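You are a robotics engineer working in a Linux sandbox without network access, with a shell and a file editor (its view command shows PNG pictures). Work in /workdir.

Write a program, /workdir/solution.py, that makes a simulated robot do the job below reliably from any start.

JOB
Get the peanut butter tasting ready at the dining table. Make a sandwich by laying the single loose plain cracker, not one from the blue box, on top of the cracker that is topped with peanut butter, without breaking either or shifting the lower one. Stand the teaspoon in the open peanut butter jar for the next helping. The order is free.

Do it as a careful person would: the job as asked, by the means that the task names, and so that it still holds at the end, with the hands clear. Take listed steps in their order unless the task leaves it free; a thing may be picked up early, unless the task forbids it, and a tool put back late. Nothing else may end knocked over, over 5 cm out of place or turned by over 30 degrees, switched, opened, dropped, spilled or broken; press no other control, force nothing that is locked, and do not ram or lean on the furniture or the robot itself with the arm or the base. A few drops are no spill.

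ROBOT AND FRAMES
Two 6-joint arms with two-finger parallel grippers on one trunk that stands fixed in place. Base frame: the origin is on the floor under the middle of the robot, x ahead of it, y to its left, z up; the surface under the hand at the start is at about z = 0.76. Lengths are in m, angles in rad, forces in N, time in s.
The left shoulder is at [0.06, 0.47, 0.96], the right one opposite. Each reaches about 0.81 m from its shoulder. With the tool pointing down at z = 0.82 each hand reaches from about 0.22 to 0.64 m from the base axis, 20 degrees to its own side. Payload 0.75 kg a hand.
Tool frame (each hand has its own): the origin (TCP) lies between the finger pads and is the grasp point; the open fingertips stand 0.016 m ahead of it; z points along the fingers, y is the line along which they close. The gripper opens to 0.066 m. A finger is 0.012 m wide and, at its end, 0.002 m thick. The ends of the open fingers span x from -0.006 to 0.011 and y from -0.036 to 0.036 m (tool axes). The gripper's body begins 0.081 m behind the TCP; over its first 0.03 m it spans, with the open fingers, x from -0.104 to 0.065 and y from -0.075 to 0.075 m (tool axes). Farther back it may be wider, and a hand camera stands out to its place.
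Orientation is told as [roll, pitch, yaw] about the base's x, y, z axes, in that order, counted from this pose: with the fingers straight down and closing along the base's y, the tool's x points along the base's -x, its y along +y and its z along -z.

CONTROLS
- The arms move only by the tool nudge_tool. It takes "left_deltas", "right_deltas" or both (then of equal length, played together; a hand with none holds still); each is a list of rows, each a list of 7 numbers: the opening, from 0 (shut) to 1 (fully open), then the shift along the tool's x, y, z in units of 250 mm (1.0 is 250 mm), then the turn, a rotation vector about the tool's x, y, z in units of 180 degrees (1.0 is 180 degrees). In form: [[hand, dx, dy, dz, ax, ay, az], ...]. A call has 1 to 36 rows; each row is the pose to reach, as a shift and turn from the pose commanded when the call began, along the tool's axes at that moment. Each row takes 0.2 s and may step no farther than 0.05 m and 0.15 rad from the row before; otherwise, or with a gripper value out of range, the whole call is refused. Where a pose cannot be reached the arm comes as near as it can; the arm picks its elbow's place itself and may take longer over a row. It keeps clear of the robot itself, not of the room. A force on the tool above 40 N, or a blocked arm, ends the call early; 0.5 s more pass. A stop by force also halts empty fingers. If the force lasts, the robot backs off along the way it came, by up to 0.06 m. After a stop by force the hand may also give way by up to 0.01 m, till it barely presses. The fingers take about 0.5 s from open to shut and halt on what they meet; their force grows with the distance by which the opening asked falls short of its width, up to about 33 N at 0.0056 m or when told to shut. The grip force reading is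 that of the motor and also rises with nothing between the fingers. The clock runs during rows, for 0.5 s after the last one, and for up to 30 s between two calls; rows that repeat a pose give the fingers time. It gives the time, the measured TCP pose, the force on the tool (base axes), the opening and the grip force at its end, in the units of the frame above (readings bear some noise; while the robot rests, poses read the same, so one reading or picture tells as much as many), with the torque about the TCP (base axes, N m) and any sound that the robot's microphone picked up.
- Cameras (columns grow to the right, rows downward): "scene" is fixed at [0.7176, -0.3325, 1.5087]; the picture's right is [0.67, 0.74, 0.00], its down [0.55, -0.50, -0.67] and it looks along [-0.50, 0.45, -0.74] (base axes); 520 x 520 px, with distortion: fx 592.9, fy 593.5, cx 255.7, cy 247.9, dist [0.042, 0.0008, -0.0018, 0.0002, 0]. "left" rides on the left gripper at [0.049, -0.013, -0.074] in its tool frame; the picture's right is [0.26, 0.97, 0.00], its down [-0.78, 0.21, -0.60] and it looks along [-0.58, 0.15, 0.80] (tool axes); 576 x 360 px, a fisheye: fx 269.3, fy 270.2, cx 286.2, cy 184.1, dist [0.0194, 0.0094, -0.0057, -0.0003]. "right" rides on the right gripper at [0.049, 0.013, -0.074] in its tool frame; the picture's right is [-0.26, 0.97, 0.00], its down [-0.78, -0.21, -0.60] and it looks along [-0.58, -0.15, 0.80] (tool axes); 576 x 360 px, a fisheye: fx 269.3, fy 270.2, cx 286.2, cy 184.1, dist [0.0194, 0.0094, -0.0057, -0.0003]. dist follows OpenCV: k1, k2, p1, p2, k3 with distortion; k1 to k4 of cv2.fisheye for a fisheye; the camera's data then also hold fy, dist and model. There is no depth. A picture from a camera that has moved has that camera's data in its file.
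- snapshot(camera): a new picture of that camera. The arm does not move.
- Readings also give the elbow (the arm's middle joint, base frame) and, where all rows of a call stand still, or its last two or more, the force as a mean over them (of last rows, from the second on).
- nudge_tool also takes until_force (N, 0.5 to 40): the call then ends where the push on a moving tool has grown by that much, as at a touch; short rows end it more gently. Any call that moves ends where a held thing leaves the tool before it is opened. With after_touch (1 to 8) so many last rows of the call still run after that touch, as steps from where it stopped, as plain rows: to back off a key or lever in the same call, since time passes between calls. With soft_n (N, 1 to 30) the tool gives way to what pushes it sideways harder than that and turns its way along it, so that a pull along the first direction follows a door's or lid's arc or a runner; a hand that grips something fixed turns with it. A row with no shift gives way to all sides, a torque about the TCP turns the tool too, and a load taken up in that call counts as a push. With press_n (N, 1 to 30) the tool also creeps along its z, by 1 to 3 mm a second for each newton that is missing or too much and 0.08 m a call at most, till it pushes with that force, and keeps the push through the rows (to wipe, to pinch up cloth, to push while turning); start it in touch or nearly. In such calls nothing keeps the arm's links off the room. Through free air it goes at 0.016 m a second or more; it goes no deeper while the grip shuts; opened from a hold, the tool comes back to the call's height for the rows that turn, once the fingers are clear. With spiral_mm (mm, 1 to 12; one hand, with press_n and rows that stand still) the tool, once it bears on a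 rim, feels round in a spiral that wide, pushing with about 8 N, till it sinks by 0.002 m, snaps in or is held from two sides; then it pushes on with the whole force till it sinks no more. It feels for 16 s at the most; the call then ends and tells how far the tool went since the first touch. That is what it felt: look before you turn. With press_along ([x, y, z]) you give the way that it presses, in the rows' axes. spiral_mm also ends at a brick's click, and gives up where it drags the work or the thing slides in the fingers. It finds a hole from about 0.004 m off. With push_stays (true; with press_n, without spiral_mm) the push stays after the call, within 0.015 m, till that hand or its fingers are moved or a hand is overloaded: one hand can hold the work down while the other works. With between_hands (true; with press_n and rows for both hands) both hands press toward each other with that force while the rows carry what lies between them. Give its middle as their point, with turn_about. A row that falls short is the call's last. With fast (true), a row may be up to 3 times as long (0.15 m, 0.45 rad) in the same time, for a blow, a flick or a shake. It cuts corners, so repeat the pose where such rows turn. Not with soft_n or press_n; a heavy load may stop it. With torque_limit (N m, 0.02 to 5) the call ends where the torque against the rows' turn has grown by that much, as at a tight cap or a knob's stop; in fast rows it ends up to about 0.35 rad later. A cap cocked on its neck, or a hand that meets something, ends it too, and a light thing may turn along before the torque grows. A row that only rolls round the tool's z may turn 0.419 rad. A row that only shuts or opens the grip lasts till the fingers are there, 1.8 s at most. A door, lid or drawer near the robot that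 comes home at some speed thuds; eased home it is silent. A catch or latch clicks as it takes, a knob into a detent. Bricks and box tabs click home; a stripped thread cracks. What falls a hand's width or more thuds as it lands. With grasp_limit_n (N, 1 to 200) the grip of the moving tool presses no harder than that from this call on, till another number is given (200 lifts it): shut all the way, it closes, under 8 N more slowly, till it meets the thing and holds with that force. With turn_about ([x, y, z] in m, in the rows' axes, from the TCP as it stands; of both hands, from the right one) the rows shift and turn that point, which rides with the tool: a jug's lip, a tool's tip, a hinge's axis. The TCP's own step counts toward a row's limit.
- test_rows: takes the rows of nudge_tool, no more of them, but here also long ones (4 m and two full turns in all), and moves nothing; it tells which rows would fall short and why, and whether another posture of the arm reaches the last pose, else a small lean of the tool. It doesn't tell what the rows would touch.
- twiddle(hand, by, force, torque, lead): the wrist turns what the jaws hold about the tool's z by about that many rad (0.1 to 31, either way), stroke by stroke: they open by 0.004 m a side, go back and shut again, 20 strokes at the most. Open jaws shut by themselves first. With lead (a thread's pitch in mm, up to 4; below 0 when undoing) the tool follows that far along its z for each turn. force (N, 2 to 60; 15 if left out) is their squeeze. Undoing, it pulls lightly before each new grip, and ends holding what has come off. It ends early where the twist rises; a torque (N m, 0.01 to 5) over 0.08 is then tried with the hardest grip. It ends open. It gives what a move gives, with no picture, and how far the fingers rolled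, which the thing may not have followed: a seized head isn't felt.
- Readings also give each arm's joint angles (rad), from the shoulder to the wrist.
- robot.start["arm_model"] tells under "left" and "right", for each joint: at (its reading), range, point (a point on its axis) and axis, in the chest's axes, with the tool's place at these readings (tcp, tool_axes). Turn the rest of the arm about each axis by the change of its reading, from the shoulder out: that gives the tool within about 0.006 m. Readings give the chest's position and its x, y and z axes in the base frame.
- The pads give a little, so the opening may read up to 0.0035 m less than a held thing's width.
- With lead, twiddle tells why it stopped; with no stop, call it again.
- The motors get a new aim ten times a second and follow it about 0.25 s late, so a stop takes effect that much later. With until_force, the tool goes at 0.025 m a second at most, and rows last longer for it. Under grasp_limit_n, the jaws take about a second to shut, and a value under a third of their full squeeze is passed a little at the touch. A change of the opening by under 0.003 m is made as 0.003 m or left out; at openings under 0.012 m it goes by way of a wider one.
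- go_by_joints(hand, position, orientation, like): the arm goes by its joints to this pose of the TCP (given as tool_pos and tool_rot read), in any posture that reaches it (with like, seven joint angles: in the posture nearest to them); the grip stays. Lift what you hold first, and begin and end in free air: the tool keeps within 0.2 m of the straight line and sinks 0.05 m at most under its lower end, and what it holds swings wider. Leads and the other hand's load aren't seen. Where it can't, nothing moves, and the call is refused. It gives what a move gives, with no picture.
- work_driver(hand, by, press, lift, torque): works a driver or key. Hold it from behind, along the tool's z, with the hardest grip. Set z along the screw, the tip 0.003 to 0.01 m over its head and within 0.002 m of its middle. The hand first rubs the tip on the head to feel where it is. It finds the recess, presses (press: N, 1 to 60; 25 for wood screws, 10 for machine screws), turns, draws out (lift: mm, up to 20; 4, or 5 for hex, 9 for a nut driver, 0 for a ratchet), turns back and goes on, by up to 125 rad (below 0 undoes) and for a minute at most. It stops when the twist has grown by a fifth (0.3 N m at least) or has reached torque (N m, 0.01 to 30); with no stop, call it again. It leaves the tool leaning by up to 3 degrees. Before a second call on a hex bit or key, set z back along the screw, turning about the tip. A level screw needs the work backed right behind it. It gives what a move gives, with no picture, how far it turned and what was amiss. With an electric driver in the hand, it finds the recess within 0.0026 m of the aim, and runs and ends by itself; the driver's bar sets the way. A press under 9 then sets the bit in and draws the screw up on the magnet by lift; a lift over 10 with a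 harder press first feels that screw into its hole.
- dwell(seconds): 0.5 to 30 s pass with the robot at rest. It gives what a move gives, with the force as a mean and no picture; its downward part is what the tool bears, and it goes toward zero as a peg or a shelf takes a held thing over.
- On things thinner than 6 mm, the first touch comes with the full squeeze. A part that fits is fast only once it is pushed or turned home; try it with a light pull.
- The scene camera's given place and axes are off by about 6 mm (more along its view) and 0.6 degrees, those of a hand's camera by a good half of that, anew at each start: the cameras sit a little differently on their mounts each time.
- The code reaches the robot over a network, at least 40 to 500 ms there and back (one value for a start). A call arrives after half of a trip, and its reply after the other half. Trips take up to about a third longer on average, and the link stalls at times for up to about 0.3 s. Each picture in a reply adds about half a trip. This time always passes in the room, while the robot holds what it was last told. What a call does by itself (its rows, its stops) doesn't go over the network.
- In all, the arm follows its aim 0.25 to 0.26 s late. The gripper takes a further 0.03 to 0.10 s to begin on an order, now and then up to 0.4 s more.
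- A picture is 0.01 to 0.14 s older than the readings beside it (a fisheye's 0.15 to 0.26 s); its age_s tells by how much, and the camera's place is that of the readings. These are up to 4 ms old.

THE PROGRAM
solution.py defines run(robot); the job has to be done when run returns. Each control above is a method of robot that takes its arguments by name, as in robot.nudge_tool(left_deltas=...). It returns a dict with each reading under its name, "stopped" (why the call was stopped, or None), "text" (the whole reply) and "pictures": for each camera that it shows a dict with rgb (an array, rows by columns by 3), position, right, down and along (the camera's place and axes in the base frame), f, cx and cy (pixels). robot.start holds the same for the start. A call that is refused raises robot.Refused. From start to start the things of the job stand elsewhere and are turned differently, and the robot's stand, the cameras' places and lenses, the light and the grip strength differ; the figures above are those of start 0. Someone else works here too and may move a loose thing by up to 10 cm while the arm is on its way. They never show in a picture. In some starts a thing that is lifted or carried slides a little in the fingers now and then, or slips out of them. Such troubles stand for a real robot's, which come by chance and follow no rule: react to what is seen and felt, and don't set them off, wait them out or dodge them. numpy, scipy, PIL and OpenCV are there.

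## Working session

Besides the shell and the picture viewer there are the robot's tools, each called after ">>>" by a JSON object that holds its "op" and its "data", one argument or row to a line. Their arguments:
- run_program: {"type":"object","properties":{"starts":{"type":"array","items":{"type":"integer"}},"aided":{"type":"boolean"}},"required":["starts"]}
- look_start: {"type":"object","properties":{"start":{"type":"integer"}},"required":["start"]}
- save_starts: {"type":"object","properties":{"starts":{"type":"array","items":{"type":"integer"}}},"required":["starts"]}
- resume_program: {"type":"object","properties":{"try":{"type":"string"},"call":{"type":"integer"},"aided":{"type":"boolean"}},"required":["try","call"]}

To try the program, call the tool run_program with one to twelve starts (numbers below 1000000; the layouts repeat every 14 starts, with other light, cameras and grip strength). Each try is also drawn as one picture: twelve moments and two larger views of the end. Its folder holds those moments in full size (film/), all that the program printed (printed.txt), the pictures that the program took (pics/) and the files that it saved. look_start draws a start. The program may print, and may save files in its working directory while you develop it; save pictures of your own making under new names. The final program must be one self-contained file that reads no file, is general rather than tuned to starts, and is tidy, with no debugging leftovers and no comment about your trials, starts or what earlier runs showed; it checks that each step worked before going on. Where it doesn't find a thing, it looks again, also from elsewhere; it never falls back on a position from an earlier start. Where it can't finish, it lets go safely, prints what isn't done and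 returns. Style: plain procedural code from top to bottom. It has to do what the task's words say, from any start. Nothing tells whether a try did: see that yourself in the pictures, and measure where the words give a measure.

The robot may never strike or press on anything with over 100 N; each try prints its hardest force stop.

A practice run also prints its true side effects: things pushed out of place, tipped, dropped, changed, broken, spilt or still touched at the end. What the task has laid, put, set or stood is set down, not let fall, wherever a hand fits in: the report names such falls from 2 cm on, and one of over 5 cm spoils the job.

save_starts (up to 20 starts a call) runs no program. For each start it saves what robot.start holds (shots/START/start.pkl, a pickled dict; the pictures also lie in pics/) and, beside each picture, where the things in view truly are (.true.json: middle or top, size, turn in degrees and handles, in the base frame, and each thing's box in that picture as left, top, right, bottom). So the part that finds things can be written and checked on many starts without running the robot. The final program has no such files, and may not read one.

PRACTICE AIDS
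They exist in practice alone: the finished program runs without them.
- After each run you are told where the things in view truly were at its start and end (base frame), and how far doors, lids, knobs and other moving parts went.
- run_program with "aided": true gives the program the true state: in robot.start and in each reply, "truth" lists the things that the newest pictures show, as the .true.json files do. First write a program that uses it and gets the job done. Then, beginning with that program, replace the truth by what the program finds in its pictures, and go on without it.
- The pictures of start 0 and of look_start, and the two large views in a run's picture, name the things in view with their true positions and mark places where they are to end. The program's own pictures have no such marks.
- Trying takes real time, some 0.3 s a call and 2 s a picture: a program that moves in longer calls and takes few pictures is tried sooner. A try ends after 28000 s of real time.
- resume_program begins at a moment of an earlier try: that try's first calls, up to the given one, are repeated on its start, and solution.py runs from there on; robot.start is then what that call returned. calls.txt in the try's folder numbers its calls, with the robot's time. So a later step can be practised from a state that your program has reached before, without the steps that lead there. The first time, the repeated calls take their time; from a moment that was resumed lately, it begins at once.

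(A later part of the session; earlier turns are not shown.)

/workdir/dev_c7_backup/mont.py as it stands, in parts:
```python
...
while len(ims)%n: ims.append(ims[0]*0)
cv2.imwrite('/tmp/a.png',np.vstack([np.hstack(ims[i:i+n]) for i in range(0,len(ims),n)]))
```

>>> {"op": "run_program", "data": {
  "starts": [124,125,126,127,128,129,130,131,132,133,134,135]
}}

```text
start 124: the program ran to its end; ended at 172 s after 74 calls; force stops 0; side effects: none; picture: runs/039_start124/film.png
truly, at the start (base frame, m): plain cracker middle [0.329, -0.182, 0.762], turned 0.0 degrees; topped cracker middle [0.522, -0.303, 0.762], turned -58.0 degrees; teaspoon middle [0.261, 0.038, 0.767], turned 97.0 degrees; peanut butter jar middle [0.356, 0.072, 0.808], turned 72.0 degrees; snack plate middle [0.565, 0.185, 0.77], turned 180.0 degrees; mug middle [0.54, 0.365, 0.807], turned -160.0 degrees; jar lid middle [0.599, -0.156, 0.77], turned 180.0 degrees; peanut butter dollop middle [0.522, -0.304, 0.769]
truly, at the end (base frame, m): plain cracker middle [0.525, -0.302, 0.778], turned -62.0 degrees; topped cracker middle [0.522, -0.303, 0.762], turned -58.0 degrees; teaspoon middle [0.372, 0.083, 0.831], turned -142.0 degrees; peanut butter jar middle [0.356, 0.072, 0.808], turned 72.0 degrees; mini pumpkin middle [0.39, -0.628, 0.957], turned -160.0 degrees; browning dial middle [0.37, -0.557, 0.809], turned to 100.0 degrees (shut 0.0, open 250.0); frozen button middle [0.443, -0.574, 0.837], slid to -0.0 (shut 0.0, open 0.002); reheat button middle [0.443, -0.574, 0.813], slid to -0.0 (shut 0.0, open 0.002); mug middle [0.54, 0.365, 0.807], turned -160.0 degrees; silk flower bunch middle [0.374, -0.755, 1.049], turned 180.0 degrees; cancel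 button middle [0.443, -0.574, 0.789], slid to -0.0 (shut 0.0, open 0.002); toaster lever middle [0.392, -0.678, 0.865], slid to -0.0 (shut 0.0, open 0.06)
truly, parts that move: browning dial turns from 0 (shut) to 250 (open) degrees: 100 at the start, 100 to 100 on the way, 100 at the end; toaster lever slides from 0 (shut) to 60 (open) mm: -0 at the start, -0 to -0 on the way, -0 at the end; reheat button slides from 0 (shut) to 2 (open) mm: -0 at the start, -0 to -0 on the way, -0 at the end; cancel button slides from 0 (shut) to 2 (open) mm: -0 at the start, -0 to -0 on the way, -0 at the end; frozen button slides from 0 (shut) to 2 (open) mm: -0 at the start, -0 to -0 on the way, -0 at the end

start 125: the program ran to its end; ended at 172 s after 74 calls; force stops 0; side effects: none; picture: runs/039_start125/film.png
truly, at the start (base frame, m): plain cracker middle [0.418, -0.155, 0.762], turned 164.0 degrees; topped cracker middle [0.527, -0.186, 0.762], turned 173.0 degrees; teaspoon middle [0.262, -0.016, 0.767], turned -155.0 degrees; peanut butter jar middle [0.332, 0.14, 0.808], turned -63.0 degrees; mini pumpkin middle [0.39, -0.528, 0.957], turned -160.0 degrees; browning dial middle [0.37, -0.457, 0.809], turned to 100.0 degrees (shut 0.0, open 250.0); peanut butter dollop middle [0.526, -0.186, 0.769]; cancel button middle [0.443, -0.474, 0.789], slid to -0.0 (shut 0.0, open 0.002); silk flower bunch middle [0.374, -0.655, 1.049], turned 180.0 degrees; toaster lever middle [0.392, -0.578, 0.865], slid to -0.0 (shut 0.0, open 0.06); pepper shaker cap middle [0.603, -0.482, 0.864], turned 180.0 degrees; pine cone middle [0.629, -0.509, 0.943], turned -160.0 degrees; vase middle [0.38, -0.649, 0.976], turned 180.0 degrees; toaster middle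 [0.388, -0.601, 0.841], turned 172.0 degrees; jar lid middle [0.599, -0.056, 0.77], turned 180.0 degrees; pepper shaker middle [0.603, -0.482, 0.826], turned 180.0 degrees
truly, at the end (base frame, m): plain cracker middle [0.527, -0.189, 0.778], turned 178.0 degrees; topped cracker middle [0.527, -0.186, 0.762], turned 173.0 degrees; teaspoon middle [0.334, 0.145, 0.834], turned 41.0 degrees; peanut butter jar middle [0.332, 0.14, 0.808], turned -63.0 degrees; mini pumpkin middle [0.39, -0.528, 0.957], turned -160.0 degrees; browning dial middle [0.37, -0.457, 0.809], turned to 100.0 degrees (shut 0.0, open 250.0); reheat button middle [0.443, -0.474, 0.813], slid to -0.0 (shut 0.0, open 0.002); toaster lever middle [0.392, -0.578, 0.865], slid to -0.0 (shut 0.0, open 0.06); cancel button middle [0.443, -0.474, 0.789], slid to -0.0 (shut 0.0, open 0.002); toaster middle [0.388, -0.601, 0.841], turned 172.0 degrees; mug middle [0.54, 0.465, 0.807], turned -160.0 degrees; snack plate middle [0.565, 0.285, 0.77], turned 180.0 degrees
truly, parts that move: browning dial turns from 0 (shut) to 250 (open) degrees: 100 at the start, 100 to 100 on the way, 100 at the end; cancel button slides from 0 (shut) to 2 (open) mm: -0 at the start, -0 to -0 on the way, -0 at the end; toaster lever slides from 0 (shut) to 60 (open) mm: -0 at the start, -0 to -0 on the way, -0 at the end; reheat button slides from 0 (shut) to 2 (open) mm: -0 at the start, -0 to -0 on the way, -0 at the end; frozen button slides from 0 (shut) to 2 (open) mm: -0 at the start, -0 to -0 on the way, -0 at the end

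start 126: the program ran to its end; ended at 159 s after 72 calls; force stops 0; side effects: none; picture: runs/039_start126/film.png
truly, at the start (base frame, m): plain cracker middle [0.316, -0.064, 0.762], turned -11.0 degrees; topped cracker middle [0.471, -0.136, 0.762], turned 169.0 degrees; teaspoon middle [0.282, 0.154, 0.767], turned -85.0 degrees; peanut butter jar middle [0.448, 0.139, 0.808], turned 26.0 degrees; mini pumpkin middle [0.39, -0.428, 0.957], turned -160.0 degrees; peanut butter dollop middle [0.47, -0.136, 0.769]; browning dial middle [0.37, -0.357, 0.809], turned to 100.0 degrees (shut 0.0, open 250.0); frozen button middle [0.443, -0.374, 0.837], slid to -0.0 (shut 0.0, open 0.002); reheat button middle [0.443, -0.374, 0.813], slid to -0.0 (shut 0.0, open 0.002); jar lid middle [0.599, 0.044, 0.77], turned 180.0 degrees; cancel button middle [0.443, -0.374, 0.789], slid to -0.0 (shut 0.0, open 0.002); silk flower bunch middle [0.374, -0.555, 1.049], turned 180.0 degrees
truly, at the end (base frame, m): plain cracker middle [0.468, -0.138, 0.778], turned -13.0 degrees; topped cracker middle [0.471, -0.136, 0.762], turned 169.0 degrees; teaspoon middle [0.441, 0.134, 0.823], turned 38.0 degrees; peanut butter jar middle [0.448, 0.139, 0.808], turned 26.0 degrees; mini pumpkin middle [0.39, -0.428, 0.957], turned -160.0 degrees; browning dial middle [0.37, -0.357, 0.809], turned to 100.0 degrees (shut 0.0, open 250.0); silk flower bunch middle [0.374, -0.555, 1.049], turned 180.0 degrees; frozen button middle [0.443, -0.374, 0.837], slid to -0.0 (shut 0.0, open 0.002); toaster lever middle [0.392, -0.478, 0.865], slid to -0.0 (shut 0.0, open 0.06); reheat button middle [0.443, -0.374, 0.813], slid to -0.0 (shut 0.0, open 0.002); cancel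 button middle [0.443, -0.374, 0.789], slid to -0.0 (shut 0.0, open 0.002); toaster middle [0.388, -0.501, 0.841], turned 172.0 degrees; pepper shaker cap middle [0.603, -0.382, 0.864], turned 180.0 degrees; pine cone middle [0.629, -0.409, 0.943], turned -160.0 degrees
truly, parts that move: browning dial turns from 0 (shut) to 250 (open) degrees: 100 at the start, 100 to 100 on the way, 100 at the end; frozen button slides from 0 (shut) to 2 (open) mm: -0 at the start, -0 to -0 on the way, -0 at the end; reheat button slides from 0 (shut) to 2 (open) mm: -0 at the start, -0 to -0 on the way, -0 at the end; cancel button slides from 0 (shut) to 2 (open) mm: -0 at the start, -0 to -0 on the way, -0 at the end; toaster lever slides from 0 (shut) to 60 (open) mm: -0 at the start, -0 to -0 on the way, -0 at the end

start 127: the program ran to its end; ended at 228 s after 86 calls; force stops 0; side effects: none; picture: runs/039_start127/film.png
truly, at the start (base frame, m): plain cracker middle [0.398, -0.217, 0.762], turned -130.0 degrees; topped cracker middle [0.49, -0.165, 0.762], turned 161.0 degrees; teaspoon middle [0.376, -0.018, 0.767], turned -93.0 degrees; peanut butter jar middle [0.357, 0.175, 0.808], turned 56.0 degrees; mini pumpkin middle [0.39, -0.528, 0.957], turned -160.0 degrees; browning dial middle [0.37, -0.457, 0.809], turned to 100.0 degrees (shut 0.0, open 250.0); frozen button middle [0.443, -0.474, 0.837], slid to -0.0 (shut 0.0, open 0.002); peanut butter dollop middle [0.489, -0.165, 0.769]; reheat button middle [0.443, -0.474, 0.813], slid to -0.0 (shut 0.0, open 0.002); silk flower bunch middle [0.374, -0.655, 1.049], turned 180.0 degrees; cancel button middle [0.443, -0.474, 0.789], slid to -0.0 (shut 0.0, open 0.002); toaster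 lever middle [0.392, -0.578, 0.865], slid to -0.0 (shut 0.0, open 0.06); pepper shaker cap middle [0.603, -0.482, 0.864], turned 180.0 degrees; vase middle [0.38, -0.649, 0.976], turned 180.0 degrees; pine cone middle [0.629, -0.509, 0.943], turned -160.0 degrees; jar lid middle [0.599, -0.056, 0.77], turned 180.0 degrees
truly, at the end (base frame, m): plain cracker middle [0.488, -0.166, 0.778], turned -107.0 degrees; topped cracker middle [0.49, -0.165, 0.762], turned 161.0 degrees; teaspoon middle [0.358, 0.157, 0.83], turned 99.0 degrees; peanut butter jar middle [0.357, 0.174, 0.808], turned 56.0 degrees; mini pumpkin middle [0.39, -0.528, 0.957], turned -160.0 degrees; browning dial middle [0.37, -0.457, 0.809], turned to 100.0 degrees (shut 0.0, open 250.0); frozen button middle [0.443, -0.474, 0.837], slid to -0.0 (shut 0.0, open 0.002); reheat button middle [0.443, -0.474, 0.813], slid to -0.0 (shut 0.0, open 0.002); toaster lever middle [0.392, -0.578, 0.865], slid to -0.0 (shut 0.0, open 0.06); cancel button middle [0.443, -0.474, 0.789], slid to -0.0 (shut 0.0, open 0.002); peanut butter dollop middle [0.489, -0.165, 0.769]; toaster middle [0.388, -0.601, 0.841], turned 172.0 degrees; mug middle [0.54, 0.465, 0.807], turned -160.0 degrees
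truly, parts that move: browning dial turns from 0 (shut) to 250 (open) degrees: 100 at the start, 100 to 100 on the way, 100 at the end; frozen button slides from 0 (shut) to 2 (open) mm: -0 at the start, -0 to -0 on the way, -0 at the end; reheat button slides from 0 (shut) to 2 (open) mm: -0 at the start, -0 to -0 on the way, -0 at the end; cancel button slides from 0 (shut) to 2 (open) mm: -0 at the start, -0 to -0 on the way, -0 at the end; toaster lever slides from 0 (shut) to 60 (open) mm: -0 at the start, -0 to -0 on the way, -0 at the end

start 128: the program ran to its end; ended at 234 s after 82 calls; force stops 0; side effects: none; picture: runs/039_start128/film.png
truly, at the start (base frame, m): plain cracker middle [0.328, -0.137, 0.762], turned -143.0 degrees; topped cracker middle [0.476, -0.236, 0.762], turned -20.0 degrees; teaspoon middle [0.322, -0.008, 0.767], turned -163.0 degrees; peanut butter jar middle [0.43, 0.119, 0.808], turned -98.0 degrees; peanut butter dollop middle [0.477, -0.237, 0.769]; mini pumpkin middle [0.39, -0.528, 0.957], turned -160.0 degrees; browning dial middle [0.37, -0.457, 0.809], turned to 100.0 degrees (shut 0.0, open 250.0); frozen button middle [0.443, -0.474, 0.837], slid to -0.0 (shut 0.0, open 0.002); reheat button middle [0.443, -0.474, 0.813], slid to -0.0 (shut 0.0, open 0.002); cancel button middle [0.443, -0.474, 0.789], slid to -0.0 (shut 0.0, open 0.002); jar lid middle [0.599, -0.056, 0.77], turned 180.0 degrees; toaster lever middle [0.392, -0.578, 0.865], slid to -0.0 (shut 0.0, open 0.06); pine cone middle [0.629, -0.509, 0.943], turned -160.0 degrees; tasting card middle [0.67, -0.118, 0.76], its own corners [[0.766, -0.072, 0.76], [0.597, -0.04, 0.76], [0.574, -0.164, 0.76], [0.743, -0.196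, 0.76]], 100% lying open; silk flower bunch middle [0.374, -0.655, 1.049], turned 180.0 degrees; pepper shaker middle [0.603, -0.482, 0.826], turned 180.0 degrees
truly, at the end (base frame, m): plain cracker middle [0.479, -0.233, 0.778], turned 162.0 degrees; topped cracker middle [0.476, -0.236, 0.762], turned -20.0 degrees; teaspoon middle [0.444, 0.126, 0.829], turned -156.0 degrees; peanut butter jar middle [0.43, 0.119, 0.808], turned -98.0 degrees; mini pumpkin middle [0.39, -0.528, 0.957], turned -160.0 degrees; browning dial middle [0.37, -0.457, 0.809], turned to 100.0 degrees (shut 0.0, open 250.0); toaster lever middle [0.392, -0.578, 0.865], slid to -0.0 (shut 0.0, open 0.06); reheat button middle [0.443, -0.474, 0.813], slid to -0.0 (shut 0.0, open 0.002); cancel button middle [0.443, -0.474, 0.789], slid to -0.0 (shut 0.0, open 0.002); toaster middle [0.388, -0.601, 0.841], turned 172.0 degrees; peanut butter dollop middle [0.477, -0.236, 0.769]; mug middle [0.54, 0.465, 0.807], turned -160.0 degrees
truly, parts that move: browning dial turns from 0 (shut) to 250 (open) degrees: 100 at the start, 100 to 100 on the way, 100 at the end; frozen button slides from 0 (shut) to 2 (open) mm: -0 at the start, -0 to -0 on the way, -0 at the end; reheat button slides from 0 (shut) to 2 (open) mm: -0 at the start, -0 to -0 on the way, -0 at the end; cancel button slides from 0 (shut) to 2 (open) mm: -0 at the start, -0 to -0 on the way, -0 at the end; toaster lever slides from 0 (shut) to 60 (open) mm: -0 at the start, -0 to -0 on the way, -0 at the end

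start 129: the program ran to its end; ended at 196 s after 86 calls; force stops 0; side effects: none; picture: runs/039_start129/film.png
truly, at the start (base frame, m): plain cracker middle [0.36, -0.122, 0.762], turned 96.0 degrees; topped cracker middle [0.538, -0.183, 0.762], turned -46.0 degrees; teaspoon middle [0.28, 0.013, 0.767], turned -83.0 degrees; peanut butter jar middle [0.385, 0.104, 0.808], turned 163.0 degrees; mini pumpkin middle [0.44, -0.578, 0.957], turned -160.0 degrees; peanut butter dollop middle [0.539, -0.184, 0.769]; browning dial middle [0.421, -0.506, 0.809], turned to 100.0 degrees (shut 0.0, open 250.0); frozen button middle [0.493, -0.524, 0.837], slid to -0.0 (shut 0.0, open 0.002); reheat button middle [0.493, -0.524, 0.813], slid to -0.0 (shut 0.0, open 0.002); cancel button middle [0.493, -0.524, 0.789], slid to -0.0 (shut 0.0, open 0.002)
truly, at the end (base frame, m): plain cracker middle [0.54, -0.183, 0.778], turned 42.0 degrees; topped cracker middle [0.538, -0.183, 0.762], turned -46.0 degrees; teaspoon middle [0.381, 0.1, 0.834], turned -80.0 degrees; peanut butter jar middle [0.385, 0.104, 0.808], turned 163.0 degrees; mini pumpkin middle [0.44, -0.578, 0.957], turned -160.0 degrees; browning dial middle [0.421, -0.506, 0.809], turned to 100.0 degrees (shut 0.0, open 250.0); frozen button middle [0.493, -0.524, 0.837], slid to -0.0 (shut 0.0, open 0.002); reheat button middle [0.493, -0.524, 0.813], slid to -0.0 (shut 0.0, open 0.002); silk flower bunch middle [0.424, -0.705, 1.049], turned 180.0 degrees; peanut butter dollop middle [0.539, -0.184, 0.769]; toaster lever middle [0.442, -0.627, 0.865], slid to -0.0 (shut 0.0, open 0.06); cancel button middle [0.493, -0.524, 0.789], slid to -0.0 (shut 0.0, open 0.002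)
truly, parts that move: browning dial turns from 0 (shut) to 250 (open) degrees: 100 at the start, 100 to 100 on the way, 100 at the end; frozen button slides from 0 (shut) to 2 (open) mm: -0 at the start, -0 to -0 on the way, -0 at the end; reheat button slides from 0 (shut) to 2 (open) mm: -0 at the start, -0 to -0 on the way, -0 at the end; cancel button slides from 0 (shut) to 2 (open) mm: -0 at the start, -0 to -0 on the way, -0 at the end; toaster lever slides from 0 (shut) to 60 (open) mm: -0 at the start, -0 to -0 on the way, -0 at the end

start 130: the program ran to its end; ended at 162 s after 70 calls; force stops 0; side effects: none; picture: runs/039_start130/film.png
truly, at the start (base frame, m): plain cracker middle [0.293, -0.233, 0.762], turned 98.0 degrees; topped cracker middle [0.486, -0.231, 0.762], turned -156.0 degrees; teaspoon middle [0.361, 0.088, 0.767], turned 24.0 degrees; peanut butter jar middle [0.377, -0.039, 0.808], turned 167.0 degrees; mini pumpkin middle [0.39, -0.528, 0.957], turned -160.0 degrees; browning dial middle [0.37, -0.457, 0.809], turned to 100.0 degrees (shut 0.0, open 250.0); frozen button middle [0.443, -0.474, 0.837], slid to -0.0 (shut 0.0, open 0.002); peanut butter dollop middle [0.485, -0.232, 0.769]; reheat button middle [0.443, -0.474, 0.813], slid to -0.0 (shut 0.0, open 0.002); silk flower bunch middle [0.374, -0.655, 1.049], turned 180.0 degrees; cancel button middle [0.443, -0.474, 0.789], slid to -0.0 (shut 0.0, open 0.002); toaster lever middle [0.392, -0.578, 0.865], slid to -0.0 (shut 0.0, open 0.06); vase middle [0.38, -0.649, 0.976], turned 180.0 degrees; pepper shaker cap middle [0.603, -0.482, 0.864], turned 180.0 degrees; pine cone middle [0.629, -0.509, 0.943], turned -160.0 degrees;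 toaster middle [0.388, -0.601, 0.841], turned 172.0 degrees
truly, at the end (base frame, m): plain cracker middle [0.486, -0.235, 0.778], turned 112.0 degrees; topped cracker middle [0.486, -0.231, 0.762], turned -156.0 degrees; teaspoon middle [0.378, -0.04, 0.834], turned 118.0 degrees; peanut butter jar middle [0.377, -0.039, 0.808], turned 167.0 degrees; mini pumpkin middle [0.39, -0.528, 0.957], turned -160.0 degrees; browning dial middle [0.37, -0.457, 0.809], turned to 100.0 degrees (shut 0.0, open 250.0); silk flower bunch middle [0.374, -0.655, 1.049], turned 180.0 degrees; frozen button middle [0.443, -0.474, 0.837], slid to -0.0 (shut 0.0, open 0.002); toaster lever middle [0.392, -0.578, 0.865], slid to -0.0 (shut 0.0, open 0.06); vase middle [0.38, -0.649, 0.976], turned 180.0 degrees; reheat button middle [0.443, -0.474, 0.813], slid to -0.0 (shut 0.0, open 0.002); cancel button middle [0.443, -0.474, 0.789], slid to -0.0 (shut 0.0, open 0.002); toaster middle [0.388, -0.601, 0.841], turned 172.0 degrees; mug middle [0.54, 0.465, 0.807], turned -160.0 degrees
truly, parts that move: browning dial turns from 0 (shut) to 250 (open) degrees: 100 at the start, 100 to 100 on the way, 100 at the end; frozen button slides from 0 (shut) to 2 (open) mm: -0 at the start, -0 to -0 on the way, -0 at the end; reheat button slides from 0 (shut) to 2 (open) mm: -0 at the start, -0 to -0 on the way, -0 at the end; cancel button slides from 0 (shut) to 2 (open) mm: -0 at the start, -0 to -0 on the way, -0 at the end; toaster lever slides from 0 (shut) to 60 (open) mm: -0 at the start, -0 to -0 on the way, -0 at the end

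start 131: the program ran to its end; ended at 189 s after 81 calls; force stops 0; side effects: none; picture: runs/039_start131/film.png
truly, at the start (base frame, m): plain cracker middle [0.318, -0.191, 0.762], turned 178.0 degrees; topped cracker middle [0.494, -0.258, 0.762], turned -142.0 degrees; teaspoon middle [0.396, 0.131, 0.767], turned -4.0 degrees; peanut butter jar middle [0.378, -0.028, 0.808], turned 85.0 degrees; mini pumpkin middle [0.39, -0.528, 0.957], turned -160.0 degrees; browning dial middle [0.37, -0.457, 0.809], turned to 100.0 degrees (shut 0.0, open 250.0); silk flower bunch middle [0.374, -0.655, 1.049], turned 180.0 degrees; frozen button middle [0.443, -0.474, 0.837], slid to -0.0 (shut 0.0, open 0.002); peanut butter dollop middle [0.493, -0.259, 0.769]
truly, at the end (base frame, m): plain cracker middle [0.494, -0.263, 0.778], turned 126.0 degrees; topped cracker middle [0.494, -0.258, 0.762], turned -142.0 degrees; teaspoon middle [0.368, -0.041, 0.83], turned 62.0 degrees; peanut butter jar middle [0.378, -0.028, 0.808], turned 85.0 degrees; mini pumpkin middle [0.39, -0.528, 0.957], turned -160.0 degrees; browning dial middle [0.37, -0.457, 0.809], turned to 100.0 degrees (shut 0.0, open 250.0); toaster lever middle [0.392, -0.578, 0.865], slid to -0.0 (shut 0.0, open 0.06); reheat button middle [0.443, -0.474, 0.813], slid to -0.0 (shut 0.0, open 0.002); cancel button middle [0.443, -0.474, 0.789], slid to -0.0 (shut 0.0, open 0.002); toaster middle [0.388, -0.601, 0.841], turned 172.0 degrees; peanut butter dollop middle [0.493, -0.259, 0.769]; pepper shaker cap middle [0.603, -0.482, 0.864], turned 180.0 degrees; mug middle [0.54, 0.465, 0.807], turned -160.0 degrees
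truly, parts that move: browning dial turns from 0 (shut) to 250 (open) degrees: 100 at the start, 100 to 100 on the way, 100 at the end; frozen button slides from 0 (shut) to 2 (open) mm: -0 at the start, -0 to -0 on the way, -0 at the end; toaster lever slides from 0 (shut) to 60 (open) mm: -0 at the start, -0 to -0 on the way, -0 at the end; reheat button slides from 0 (shut) to 2 (open) mm: -0 at the start, -0 to -0 on the way, -0 at the end; cancel button slides from 0 (shut) to 2 (open) mm: -0 at the start, -0 to -0 on the way, -0 at the end

start 132: the program ran to its end; ended at 157 s after 70 calls; force stops 0; side effects: none; picture: runs/039_start132/film.png
truly, at the start (base frame, m): plain cracker middle [0.422, -0.253, 0.762], turned -106.0 degrees; topped cracker middle [0.499, -0.282, 0.762], turned -55.0 degrees; teaspoon middle [0.287, 0.065, 0.767], turned 55.0 degrees; peanut butter jar middle [0.333, -0.091, 0.808], turned 29.0 degrees; mini pumpkin middle [0.39, -0.628, 0.957], turned -160.0 degrees; peanut butter dollop middle [0.5, -0.283, 0.769]; frozen button middle [0.443, -0.574, 0.837], slid to -0.0 (shut 0.0, open 0.002); browning dial middle [0.371, -0.556, 0.809], turned to 100.0 degrees (shut 0.0, open 250.0); reheat button middle [0.443, -0.574, 0.813], slid to -0.0 (shut 0.0, open 0.002); pine cone middle [0.629, -0.609, 0.943], turned -160.0 degrees; cancel button middle [0.443, -0.574, 0.789], slid to -0.0 (shut 0.0, open 0.002); silk flower bunch middle [0.374, -0.755, 1.049], turned 180.0 degrees; toaster lever middle [0.392, -0.677, 0.865], slid to -0.0 (shut 0.0, open 0.06); snack plate middle [0.565, 0.185, 0.77], turned 180.0 degrees; salt shaker cap middle [0.663, -0.582, 0.864], turned -180.0 degrees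; jar lid middle [0.599, -0.156, 0.77], turned -180.0 degrees
truly, at the end (base frame, m): plain cracker middle [0.504, -0.281, 0.778], turned -145.0 degrees; topped cracker middle [0.499, -0.282, 0.762], turned -55.0 degrees; teaspoon middle [0.329, -0.075, 0.829], turned -60.0 degrees; peanut butter jar middle [0.333, -0.091, 0.808], turned 29.0 degrees; mini pumpkin middle [0.39, -0.628, 0.957], turned -160.0 degrees; browning dial middle [0.371, -0.556, 0.809], turned to 100.0 degrees (shut 0.0, open 250.0); frozen button middle [0.443, -0.574, 0.837], slid to -0.0 (shut 0.0, open 0.002); peanut butter dollop middle [0.5, -0.283, 0.769]; reheat button middle [0.443, -0.574, 0.813], slid to -0.0 (shut 0.0, open 0.002); mug middle [0.54, 0.365, 0.807], turned -160.0 degrees; silk flower bunch middle [0.374, -0.755, 1.049], turned 180.0 degrees; cancel button middle [0.443, -0.574, 0.789], slid to -0.0 (shut 0.0, open 0.002); toaster lever middle [0.392, -0.677, 0.865], slid to -0.0 (shut 0.0, open 0.06)
truly, parts that move: frozen button slides from 0 (shut) to 2 (open) mm: -0 at the start, -0 to -0 on the way, -0 at the end; browning dial turns from 0 (shut) to 250 (open) degrees: 100 at the start, 100 to 100 on the way, 100 at the end; reheat button slides from 0 (shut) to 2 (open) mm: -0 at the start, -0 to -0 on the way, -0 at the end; cancel button slides from 0 (shut) to 2 (open) mm: -0 at the start, -0 to -0 on the way, -0 at the end; toaster lever slides from 0 (shut) to 60 (open) mm: -0 at the start, -0 to -0 on the way, -0 at the end

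start 133: the program ran to its end; ended at 255 s after 106 calls; force stops 0; side effects: none; picture: runs/039_start133/film.png
truly, at the start (base frame, m): plain cracker middle [0.333, -0.039, 0.762], turned -18.0 degrees; topped cracker middle [0.49, -0.153, 0.762], turned -43.0 degrees; teaspoon middle [0.311, 0.096, 0.767], turned 180.0 degrees; peanut butter jar middle [0.432, 0.021, 0.808], turned -16.0 degrees; snack plate middle [0.565, 0.285, 0.77], turned 180.0 degrees; peanut butter dollop middle [0.491, -0.154, 0.769]; jar lid middle [0.599, -0.056, 0.77], turned 180.0 degrees
truly, at the end (base frame, m): plain cracker middle [0.493, -0.155, 0.778], turned 44.0 degrees; topped cracker middle [0.49, -0.153, 0.762], turned -43.0 degrees; teaspoon middle [0.416, 0.023, 0.83], turned -7.0 degrees; peanut butter jar middle [0.432, 0.021, 0.808], turned -16.0 degrees; mini pumpkin middle [0.39, -0.528, 0.957], turned -160.0 degrees; browning dial middle [0.37, -0.457, 0.809], turned to 100.0 degrees (shut 0.0, open 250.0); frozen button middle [0.443, -0.474, 0.837], slid to -0.0 (shut 0.0, open 0.002); reheat button middle [0.443, -0.474, 0.813], slid to -0.0 (shut 0.0, open 0.002); toaster lever middle [0.392, -0.578, 0.865], slid to -0.0 (shut 0.0, open 0.06); cancel button middle [0.443, -0.474, 0.789], slid to -0.0 (shut 0.0, open 0.002); toaster middle [0.388, -0.601, 0.841], turned 172.0 degrees; mug middle [0.54, 0.465, 0.807], turned -160.0 degrees
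truly, parts that move: browning dial turns from 0 (shut) to 250 (open) degrees: 100 at the start, 100 to 100 on the way, 100 at the end; toaster lever slides from 0 (shut) to 60 (open) mm: -0 at the start, -0 to -0 on the way, -0 at the end; frozen button slides from 0 (shut) to 2 (open) mm: -0 at the start, -0 to -0 on the way, -0 at the end; reheat button slides from 0 (shut) to 2 (open) mm: -0 at the start, -0 to -0 on the way, -0 at the end; cancel button slides from 0 (shut) to 2 (open) mm: -0 at the start, -0 to -0 on the way, -0 at the end

start 134: the program ran to its end; ended at 172 s after 73 calls; force stops 0; side effects: none; picture: runs/039_start134/film.png
truly, at the start (base frame, m): plain cracker middle [0.447, -0.013, 0.762], turned 102.0 degrees; topped cracker middle [0.524, -0.217, 0.762], turned -113.0 degrees; teaspoon middle [0.353, 0.013, 0.767], turned -76.0 degrees; peanut butter jar middle [0.329, 0.144, 0.808], turned -67.0 degrees; peanut butter dollop middle [0.524, -0.218, 0.769]; snack plate middle [0.565, 0.285, 0.77], turned 180.0 degrees; browning dial middle [0.371, -0.456, 0.809], turned to 100.0 degrees (shut 0.0, open 250.0); jar lid middle [0.599, -0.056, 0.77], turned -180.0 degrees; mini pumpkin middle [0.39, -0.528, 0.957], turned -160.0 degrees; frozen button middle [0.443, -0.474, 0.837], slid to -0.0 (shut 0.0, open 0.002); reheat button middle [0.443, -0.474, 0.813], slid to -0.0 (shut 0.0, open 0.002); cancel button middle [0.443, -0.474, 0.789], slid to -0.0 (shut 0.0, open 0.002); tasting card middle [0.67, -0.118, 0.76], its own corners [[0.766, -0.071, 0.76], [0.597, -0.04, 0.76], [0.574, -0.164, 0.76], [0.743, -0.195, 0.76]], 100% lying open
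truly, at the end (base frame, m): plain cracker middle [0.526, -0.219, 0.778], turned 72.0 degrees; topped cracker middle [0.524, -0.217, 0.762], turned -113.0 degrees; teaspoon middle [0.323, 0.138, 0.826], turned 62.0 degrees; peanut butter jar middle [0.329, 0.144, 0.808], turned -67.0 degrees; mini pumpkin middle [0.39, -0.528, 0.957], turned -160.0 degrees; browning dial middle [0.371, -0.456, 0.809], turned to 100.0 degrees (shut 0.0, open 250.0); silk flower bunch middle [0.374, -0.655, 1.049], turned 180.0 degrees; frozen button middle [0.443, -0.474, 0.837], slid to -0.0 (shut 0.0, open 0.002); toaster lever middle [0.392, -0.577, 0.865], slid to -0.0 (shut 0.0, open 0.06); vase middle [0.38, -0.649, 0.976], turned 180.0 degrees; reheat button middle [0.443, -0.474, 0.813], slid to -0.0 (shut 0.0, open 0.002); cancel button middle [0.443, -0.474, 0.789], slid to -0.0 (shut 0.0, open 0.002); toaster middle [0.389, -0.601, 0.841], turned 172.0 degrees; peanut butter dollop middle [0.524, -0.218, 0.769]; mug middle [0.54, 0.465, 0.807], turned -160.0 degrees
truly, parts that move: browning dial turns from 0 (shut) to 250 (open) degrees: 100 at the start, 100 to 100 on the way, 100 at the end; frozen button slides from 0 (shut) to 2 (open) mm: -0 at the start, -0 to -0 on the way, -0 at the end; reheat button slides from 0 (shut) to 2 (open) mm: -0 at the start, -0 to -0 on the way, -0 at the end; cancel button slides from 0 (shut) to 2 (open) mm: -0 at the start, -0 to -0 on the way, -0 at the end; toaster lever slides from 0 (shut) to 60 (open) mm: -0 at the start, -0 to -0 on the way, -0 at the end

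start 135: the program ran to its end; ended at 170 s after 74 calls; force stops 0; side effects: none; picture: runs/039_start135/film.png
truly, at the start (base frame, m): plain cracker middle [0.339, -0.293, 0.762], turned -169.0 degrees; topped cracker middle [0.548, -0.314, 0.762], turned -55.0 degrees; teaspoon middle [0.379, -0.085, 0.767], turned -65.0 degrees; peanut butter jar middle [0.485, 0.05, 0.808], turned 94.0 degrees; mini pumpkin middle [0.44, -0.578, 0.957], turned -160.0 degrees; browning dial middle [0.42, -0.507, 0.809], turned to 100.0 degrees (shut 0.0, open 250.0); frozen button middle [0.493, -0.524, 0.837], slid to -0.0 (shut 0.0, open 0.002); peanut butter dollop middle [0.548, -0.315, 0.769]; reheat button middle [0.493, -0.524, 0.813], slid to -0.0 (shut 0.0, open 0.002); cancel button middle [0.493, -0.524, 0.789], slid to -0.0 (shut 0.0, open 0.002); silk flower bunch middle [0.424, -0.705, 1.049], turned 180.0 degrees; toaster lever middle [0.442, -0.628, 0.865], slid to -0.0 (shut 0.0, open 0.06)
truly, at the end (base frame, m): plain cracker middle [0.551, -0.313, 0.778], turned -143.0 degrees; topped cracker middle [0.548, -0.314, 0.762], turned -55.0 degrees; teaspoon middle [0.484, 0.047, 0.834], turned 80.0 degrees; peanut butter jar middle [0.485, 0.05, 0.808], turned 94.0 degrees; mini pumpkin middle [0.44, -0.578, 0.957], turned -160.0 degrees; browning dial middle [0.42, -0.507, 0.809], turned to 100.0 degrees (shut 0.0, open 250.0); silk flower bunch middle [0.424, -0.705, 1.049], turned 180.0 degrees; frozen button middle [0.493, -0.524, 0.837], slid to -0.0 (shut 0.0, open 0.002); reheat button middle [0.493, -0.524, 0.813], slid to -0.0 (shut 0.0, open 0.002); toaster lever middle [0.442, -0.628, 0.865], slid to -0.0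 (shut 0.0, open 0.06); vase middle [0.43, -0.699, 0.976], turned 180.0 degrees; cancel button middle [0.493, -0.524, 0.789], slid to -0.0 (shut 0.0, open 0.002); peanut butter dollop middle [0.548, -0.315, 0.769]; toaster middle [0.438, -0.651, 0.841], turned 172.0 degrees
truly, parts that move: browning dial turns from 0 (shut) to 250 (open) degrees: 100 at the start, 100 to 100 on the way, 100 at the end; frozen button slides from 0 (shut) to 2 (open) mm: -0 at the start, -0 to -0 on the way, -0 at the end; reheat button slides from 0 (shut) to 2 (open) mm: -0 at the start, -0 to -0 on the way, -0 at the end; cancel button slides from 0 (shut) to 2 (open) mm: -0 at the start, -0 to -0 on the way, -0 at the end; toaster lever slides from 0 (shut) to 60 (open) mm: -0 at the start, -0 to -0 on the way, -0 at the end
```

```bash
cd /workdir/runs; for d in 039_*; do echo "$d: $(cat $d/printed.txt) $(ls $d/pics | grep png | sed 's/.png//; s/_left/L/; s/_right/R/; s/_scene/s/' | tr '\n' ' ')"; done; python3 - <<'E'
import cv2,numpy as np,glob
ims=[]
for d in sorted(glob.glob('/workdir/runs/039_*')):
    im=cv2.imread(sorted(glob.glob(d+'/pics/*scene.png'))[-1]); im=cv2.resize(im,(480,480),interpolation=cv2.INTER_AREA)
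    cv2.putText(im,d[-3:],(5,25),0,0.8,(0,255,0),2); ims.append(im)
cv2.imwrite('/tmp/b.png',np.vstack([np.hstack(ims[i:i+4]) for i in range(0,12,4)]))
E
```

```text
039_start124:  000L 000R 000s 008s 009L 010R 016R 019R 025R 031R 032s 034R 041R 045s 046L 047R 050s 051L 055R 058R 065R 072R 073s 074L 081s 082L 089s 090L 092s 093L 094R 
039_start125:  000L 000R 000s 007s 008L 009R 014R 016R 022R 027R 028s 031R 038R 044s 045L 046R 049s 050R 056L 059L 064L 071L 072s 073R 079s 080R 087s 088R 090s 091L 092R 
039_start126:  000L 000R 000s 007s 008L 009R 014R 016R 022R 027R 028s 030R 038R 041s 042L 043R 046s 047R 051L 054L 060L 068L 070s 071R 077s 078R 086s 087R 089s 090L 091R 
039_start127:  000L 000R 000s 007s 008L 009R 014R 016R 022R 027R 028s 030R 037R 040s 041L 042R 045s 046R 051L 053L 062s 063L 064R 066s 067R 071L 074L 081L 087L 088s 089R 095s 096R 103s 104R 106s 107L 108R 
039_start128:  000L 000R 000s 008s 009L 010R 015R 016R 021s 022L 023R 026R 028R 034R 040R 041s 043R 050R 056s 057L 058R 060s 061R 067L 069L 075L 082L 083s 084R 090s 091R 099s 100R 102s 103L 104R 
039_start129:  000L 000R 000s 007s 008L 009R 012R 014R 020R 030R 032R 035R 041R 046R 047s 049R 056R 062s 063L 064R 066s 067R 071L 074L 079L 086L 087s 088R 094s 095R 102s 103R 105s 106L 107R 
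039_start130:  000L 000R 000s 007s 008L 009R 014R 016R 022R 028R 029s 031R 038R 041s 042L 043R 045s 046L 052R 054R 060R 067R 068s 069L 075s 076L 083s 084L 086s 087L 088R 
039_start131:  000L 000R 000s 008s 009L 010R 017R 018R 021s 022L 023R 026R 028R 034R 039R 040s 042R 050R 053s 054L 055R 057s 058R 063L 065L 071L 077L 079s 080R 086s 087R 095s 096R 098s 099L 100R 
039_start132:  000L 000R 000s 009s 010L 011R 014R 016R 022R 027R 028s 030R 037R 040s 041L 042R 044s 045L 050R 052R 059R 066R 067s 068L 074s 075L 081s 082L 084s 085L 086R 
039_start133:  000L 000R 000s 007s 008L 009R 014R 016R 022R 028R 029s 031R 038R 041s 042L 043R 045s 046R 051L 053L 059L 069s 070R 072s 073L 074R 078s 079L 080R 085s 086R 091L 093L 102L 108L 109s 110R 115s 116R 123s 124R 126s 127L 128R 
039_start134:  000L 000R 000s 007s 008L 009R 015R 018R 024R 029R 030s 033R 039R 043s 044L 045R 048s 049R 055L 057L 063L 070L 071s 072R 078s 079R 086s 087R 089s 090L 091R 
039_start135:  000L 000R 000s 009s 010L 011R 016R 018R 024R 030R 031s 033R 041R 046s 047L 048R 051s 052L 058R 060R 066R 073R 074s 075L 081s 082L 089s 090L 092s 093L 094R 
```

View /tmp/b.png

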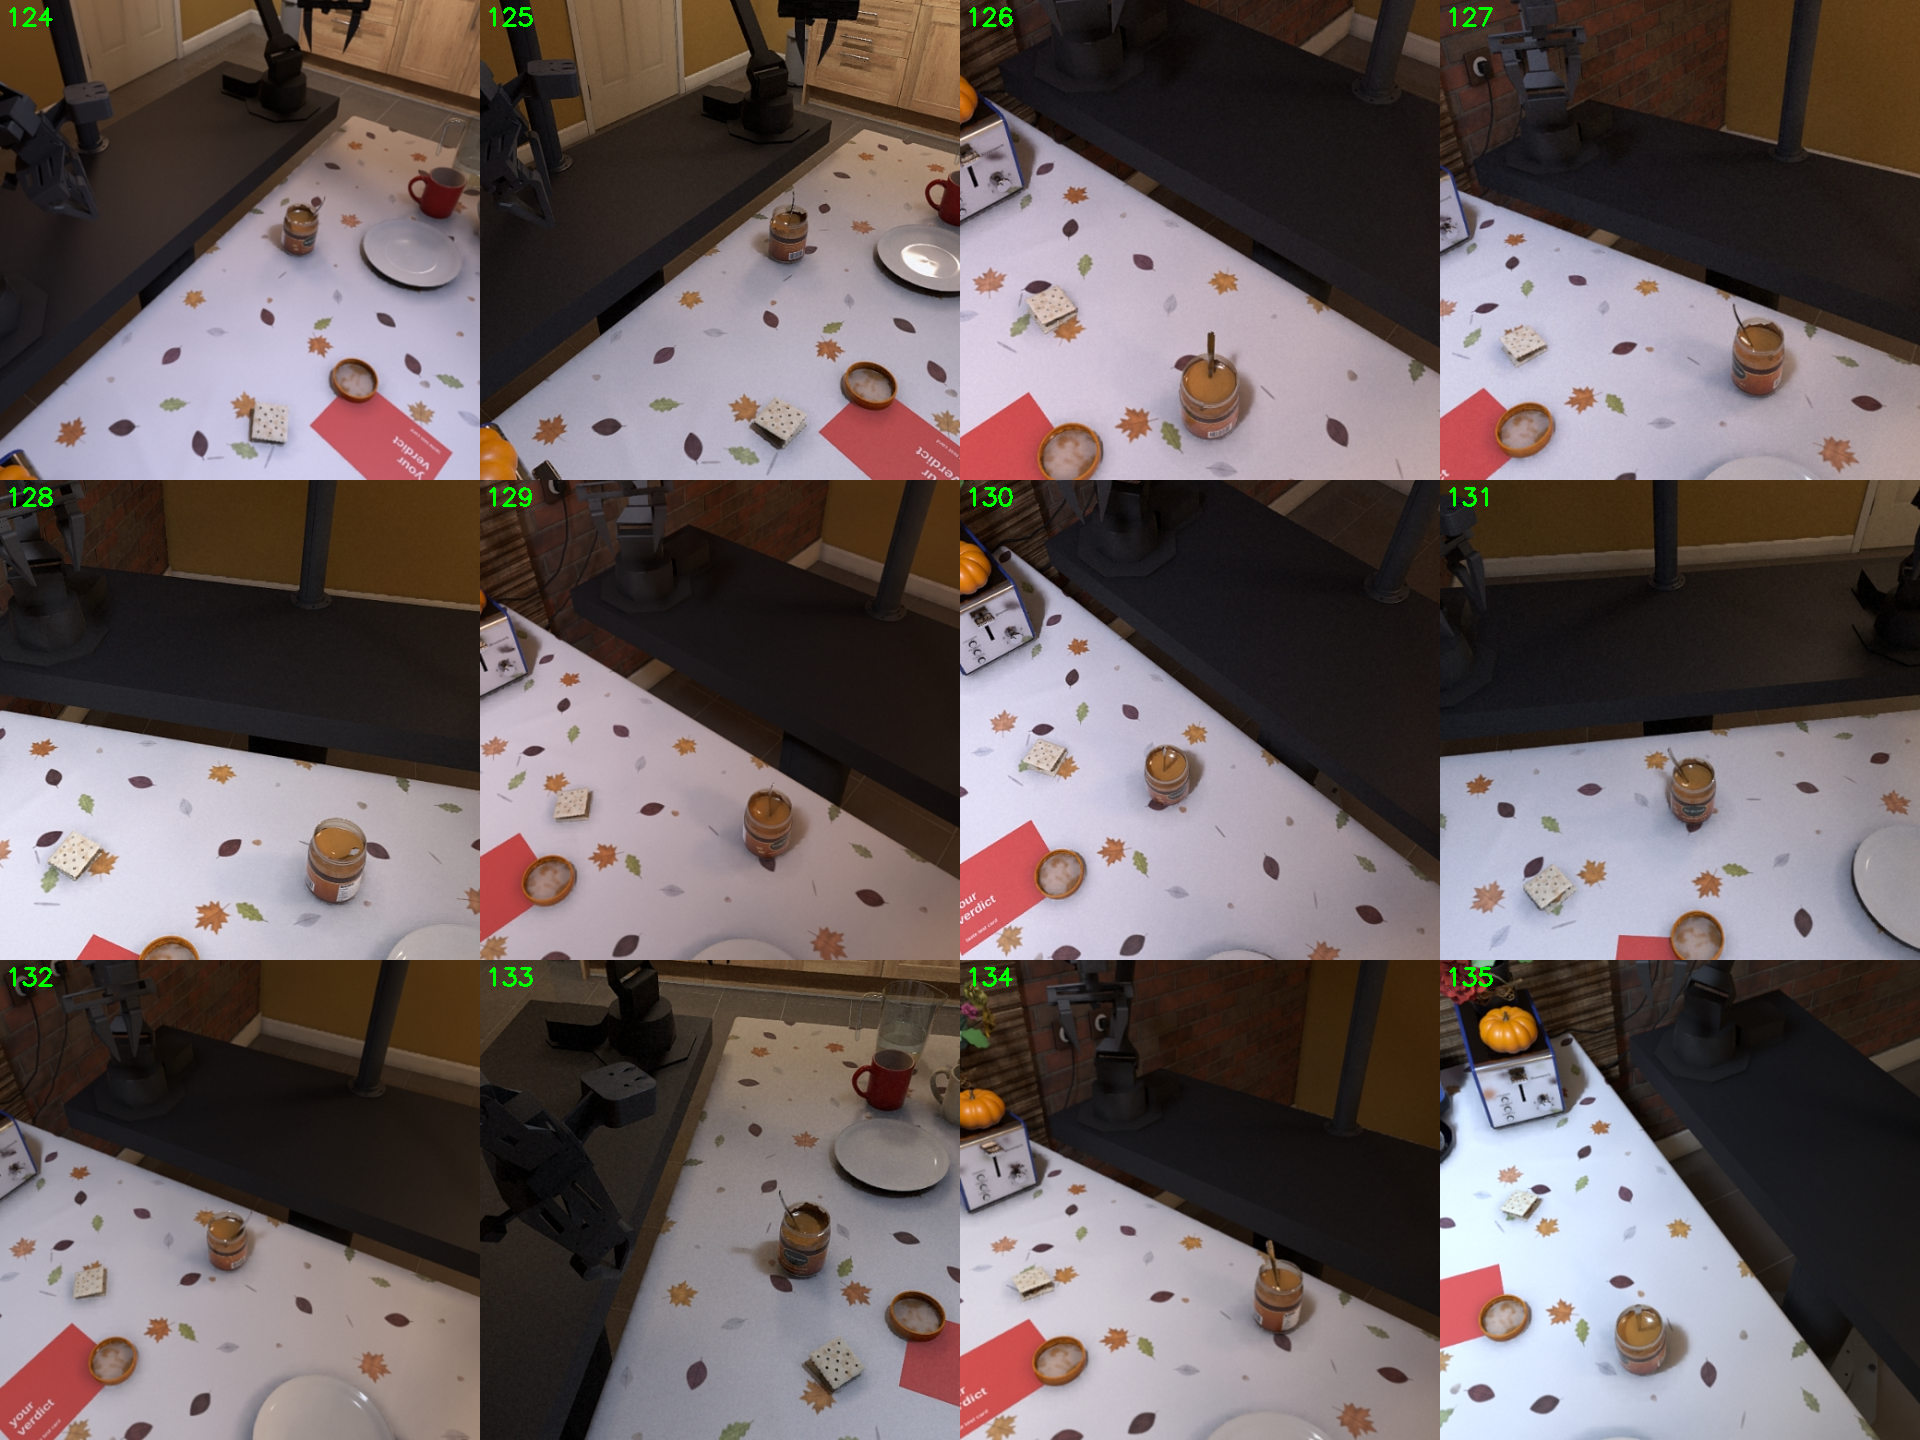

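```bash
cd /workdir/runs; python3 - <<'E'
import cv2,numpy as np,glob
rows=[]
for s,ns in {'127':['045','051','053','062','071'],'128':['008','015','016','021','026'],'129':['012','020','030','032','041'],'131':['008','017','018','021','026'],'133':['045','059','069','078','091']}.items():
    ims=[]
    for n in ns:
        im=cv2.imread(glob.glob(f'/workdir/runs/039_start{s}/pics/{n}*.png')[0]); h=250
        im=cv2.resize(im,(int(im.shape[1]*h/im.shape[0]),h),interpolation=cv2.INTER_AREA); im=np.pad(im,((0,0),(0,400-im.shape[1]),(0,0))).copy()
        cv2.putText(im,s+':'+n,(5,20),0,0.7,(0,255,0),2); ims.append(im)
    rows.append(np.hstack(ims))
cv2.imwrite('/tmp/a.png',np.vstack(rows))
E
sed -n 40,56p 039_start127/calls.txt | paste -sd' '; sed -n 8,26p 039_start129/calls.txt | paste -sd' ';  sed -n 40,60p 039_start133/calls.txt | paste -sd' '
```

```text
40 111.8 s snapshot 41 114.8 s nudge_tool 42 116.8 s nudge_tool 43 124.9 s nudge_tool 44 132.7 s nudge_tool 45 135.8 s nudge_tool 46 136.2 s snapshot 47 136.8 s snapshot 48 137.9 s snapshot 49 143.2 s nudge_tool 50 143.6 s snapshot 51 144.2 s snapshot 52 153.1 s nudge_tool 53 160.0 s nudge_tool 54 160.4 s snapshot 55 162.9 s nudge_tool 56 163.3 s snapshot
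8 38.0 s snapshot 9 41.0 s nudge_tool 10 41.2 s snapshot 11 43.5 s nudge_tool 12 44.8 s nudge_tool 13 46.1 s nudge_tool 14 47.2 s nudge_tool 15 47.4 s snapshot 16 50.2 s nudge_tool 17 52.5 s nudge_tool 18 56.3 s nudge_tool 19 58.0 s nudge_tool 20 60.4 s nudge_tool 21 62.1 s nudge_tool 22 62.3 s snapshot 23 65.0 s nudge_tool 24 65.2 s snapshot 25 68.3 s nudge_tool 26 68.5 s snapshot
40 105.1 s nudge_tool 41 105.3 s snapshot 42 107.5 s nudge_tool 43 108.9 s nudge_tool 44 109.9 s nudge_tool 45 110.9 s nudge_tool 46 111.0 s snapshot 47 112.9 s nudge_tool 48 115.1 s nudge_tool 49 121.5 s nudge_tool 50 123.5 s nudge_tool 51 131.3 s nudge_tool 52 137.1 s nudge_tool 53 137.3 s snapshot 54 137.4 s snapshot 55 139.9 s nudge_tool 56 140.0 s snapshot 57 140.2 s snapshot 58 140.8 s snapshot 59 149.2 s nudge_tool 60 154.3 s nudge_tool
```

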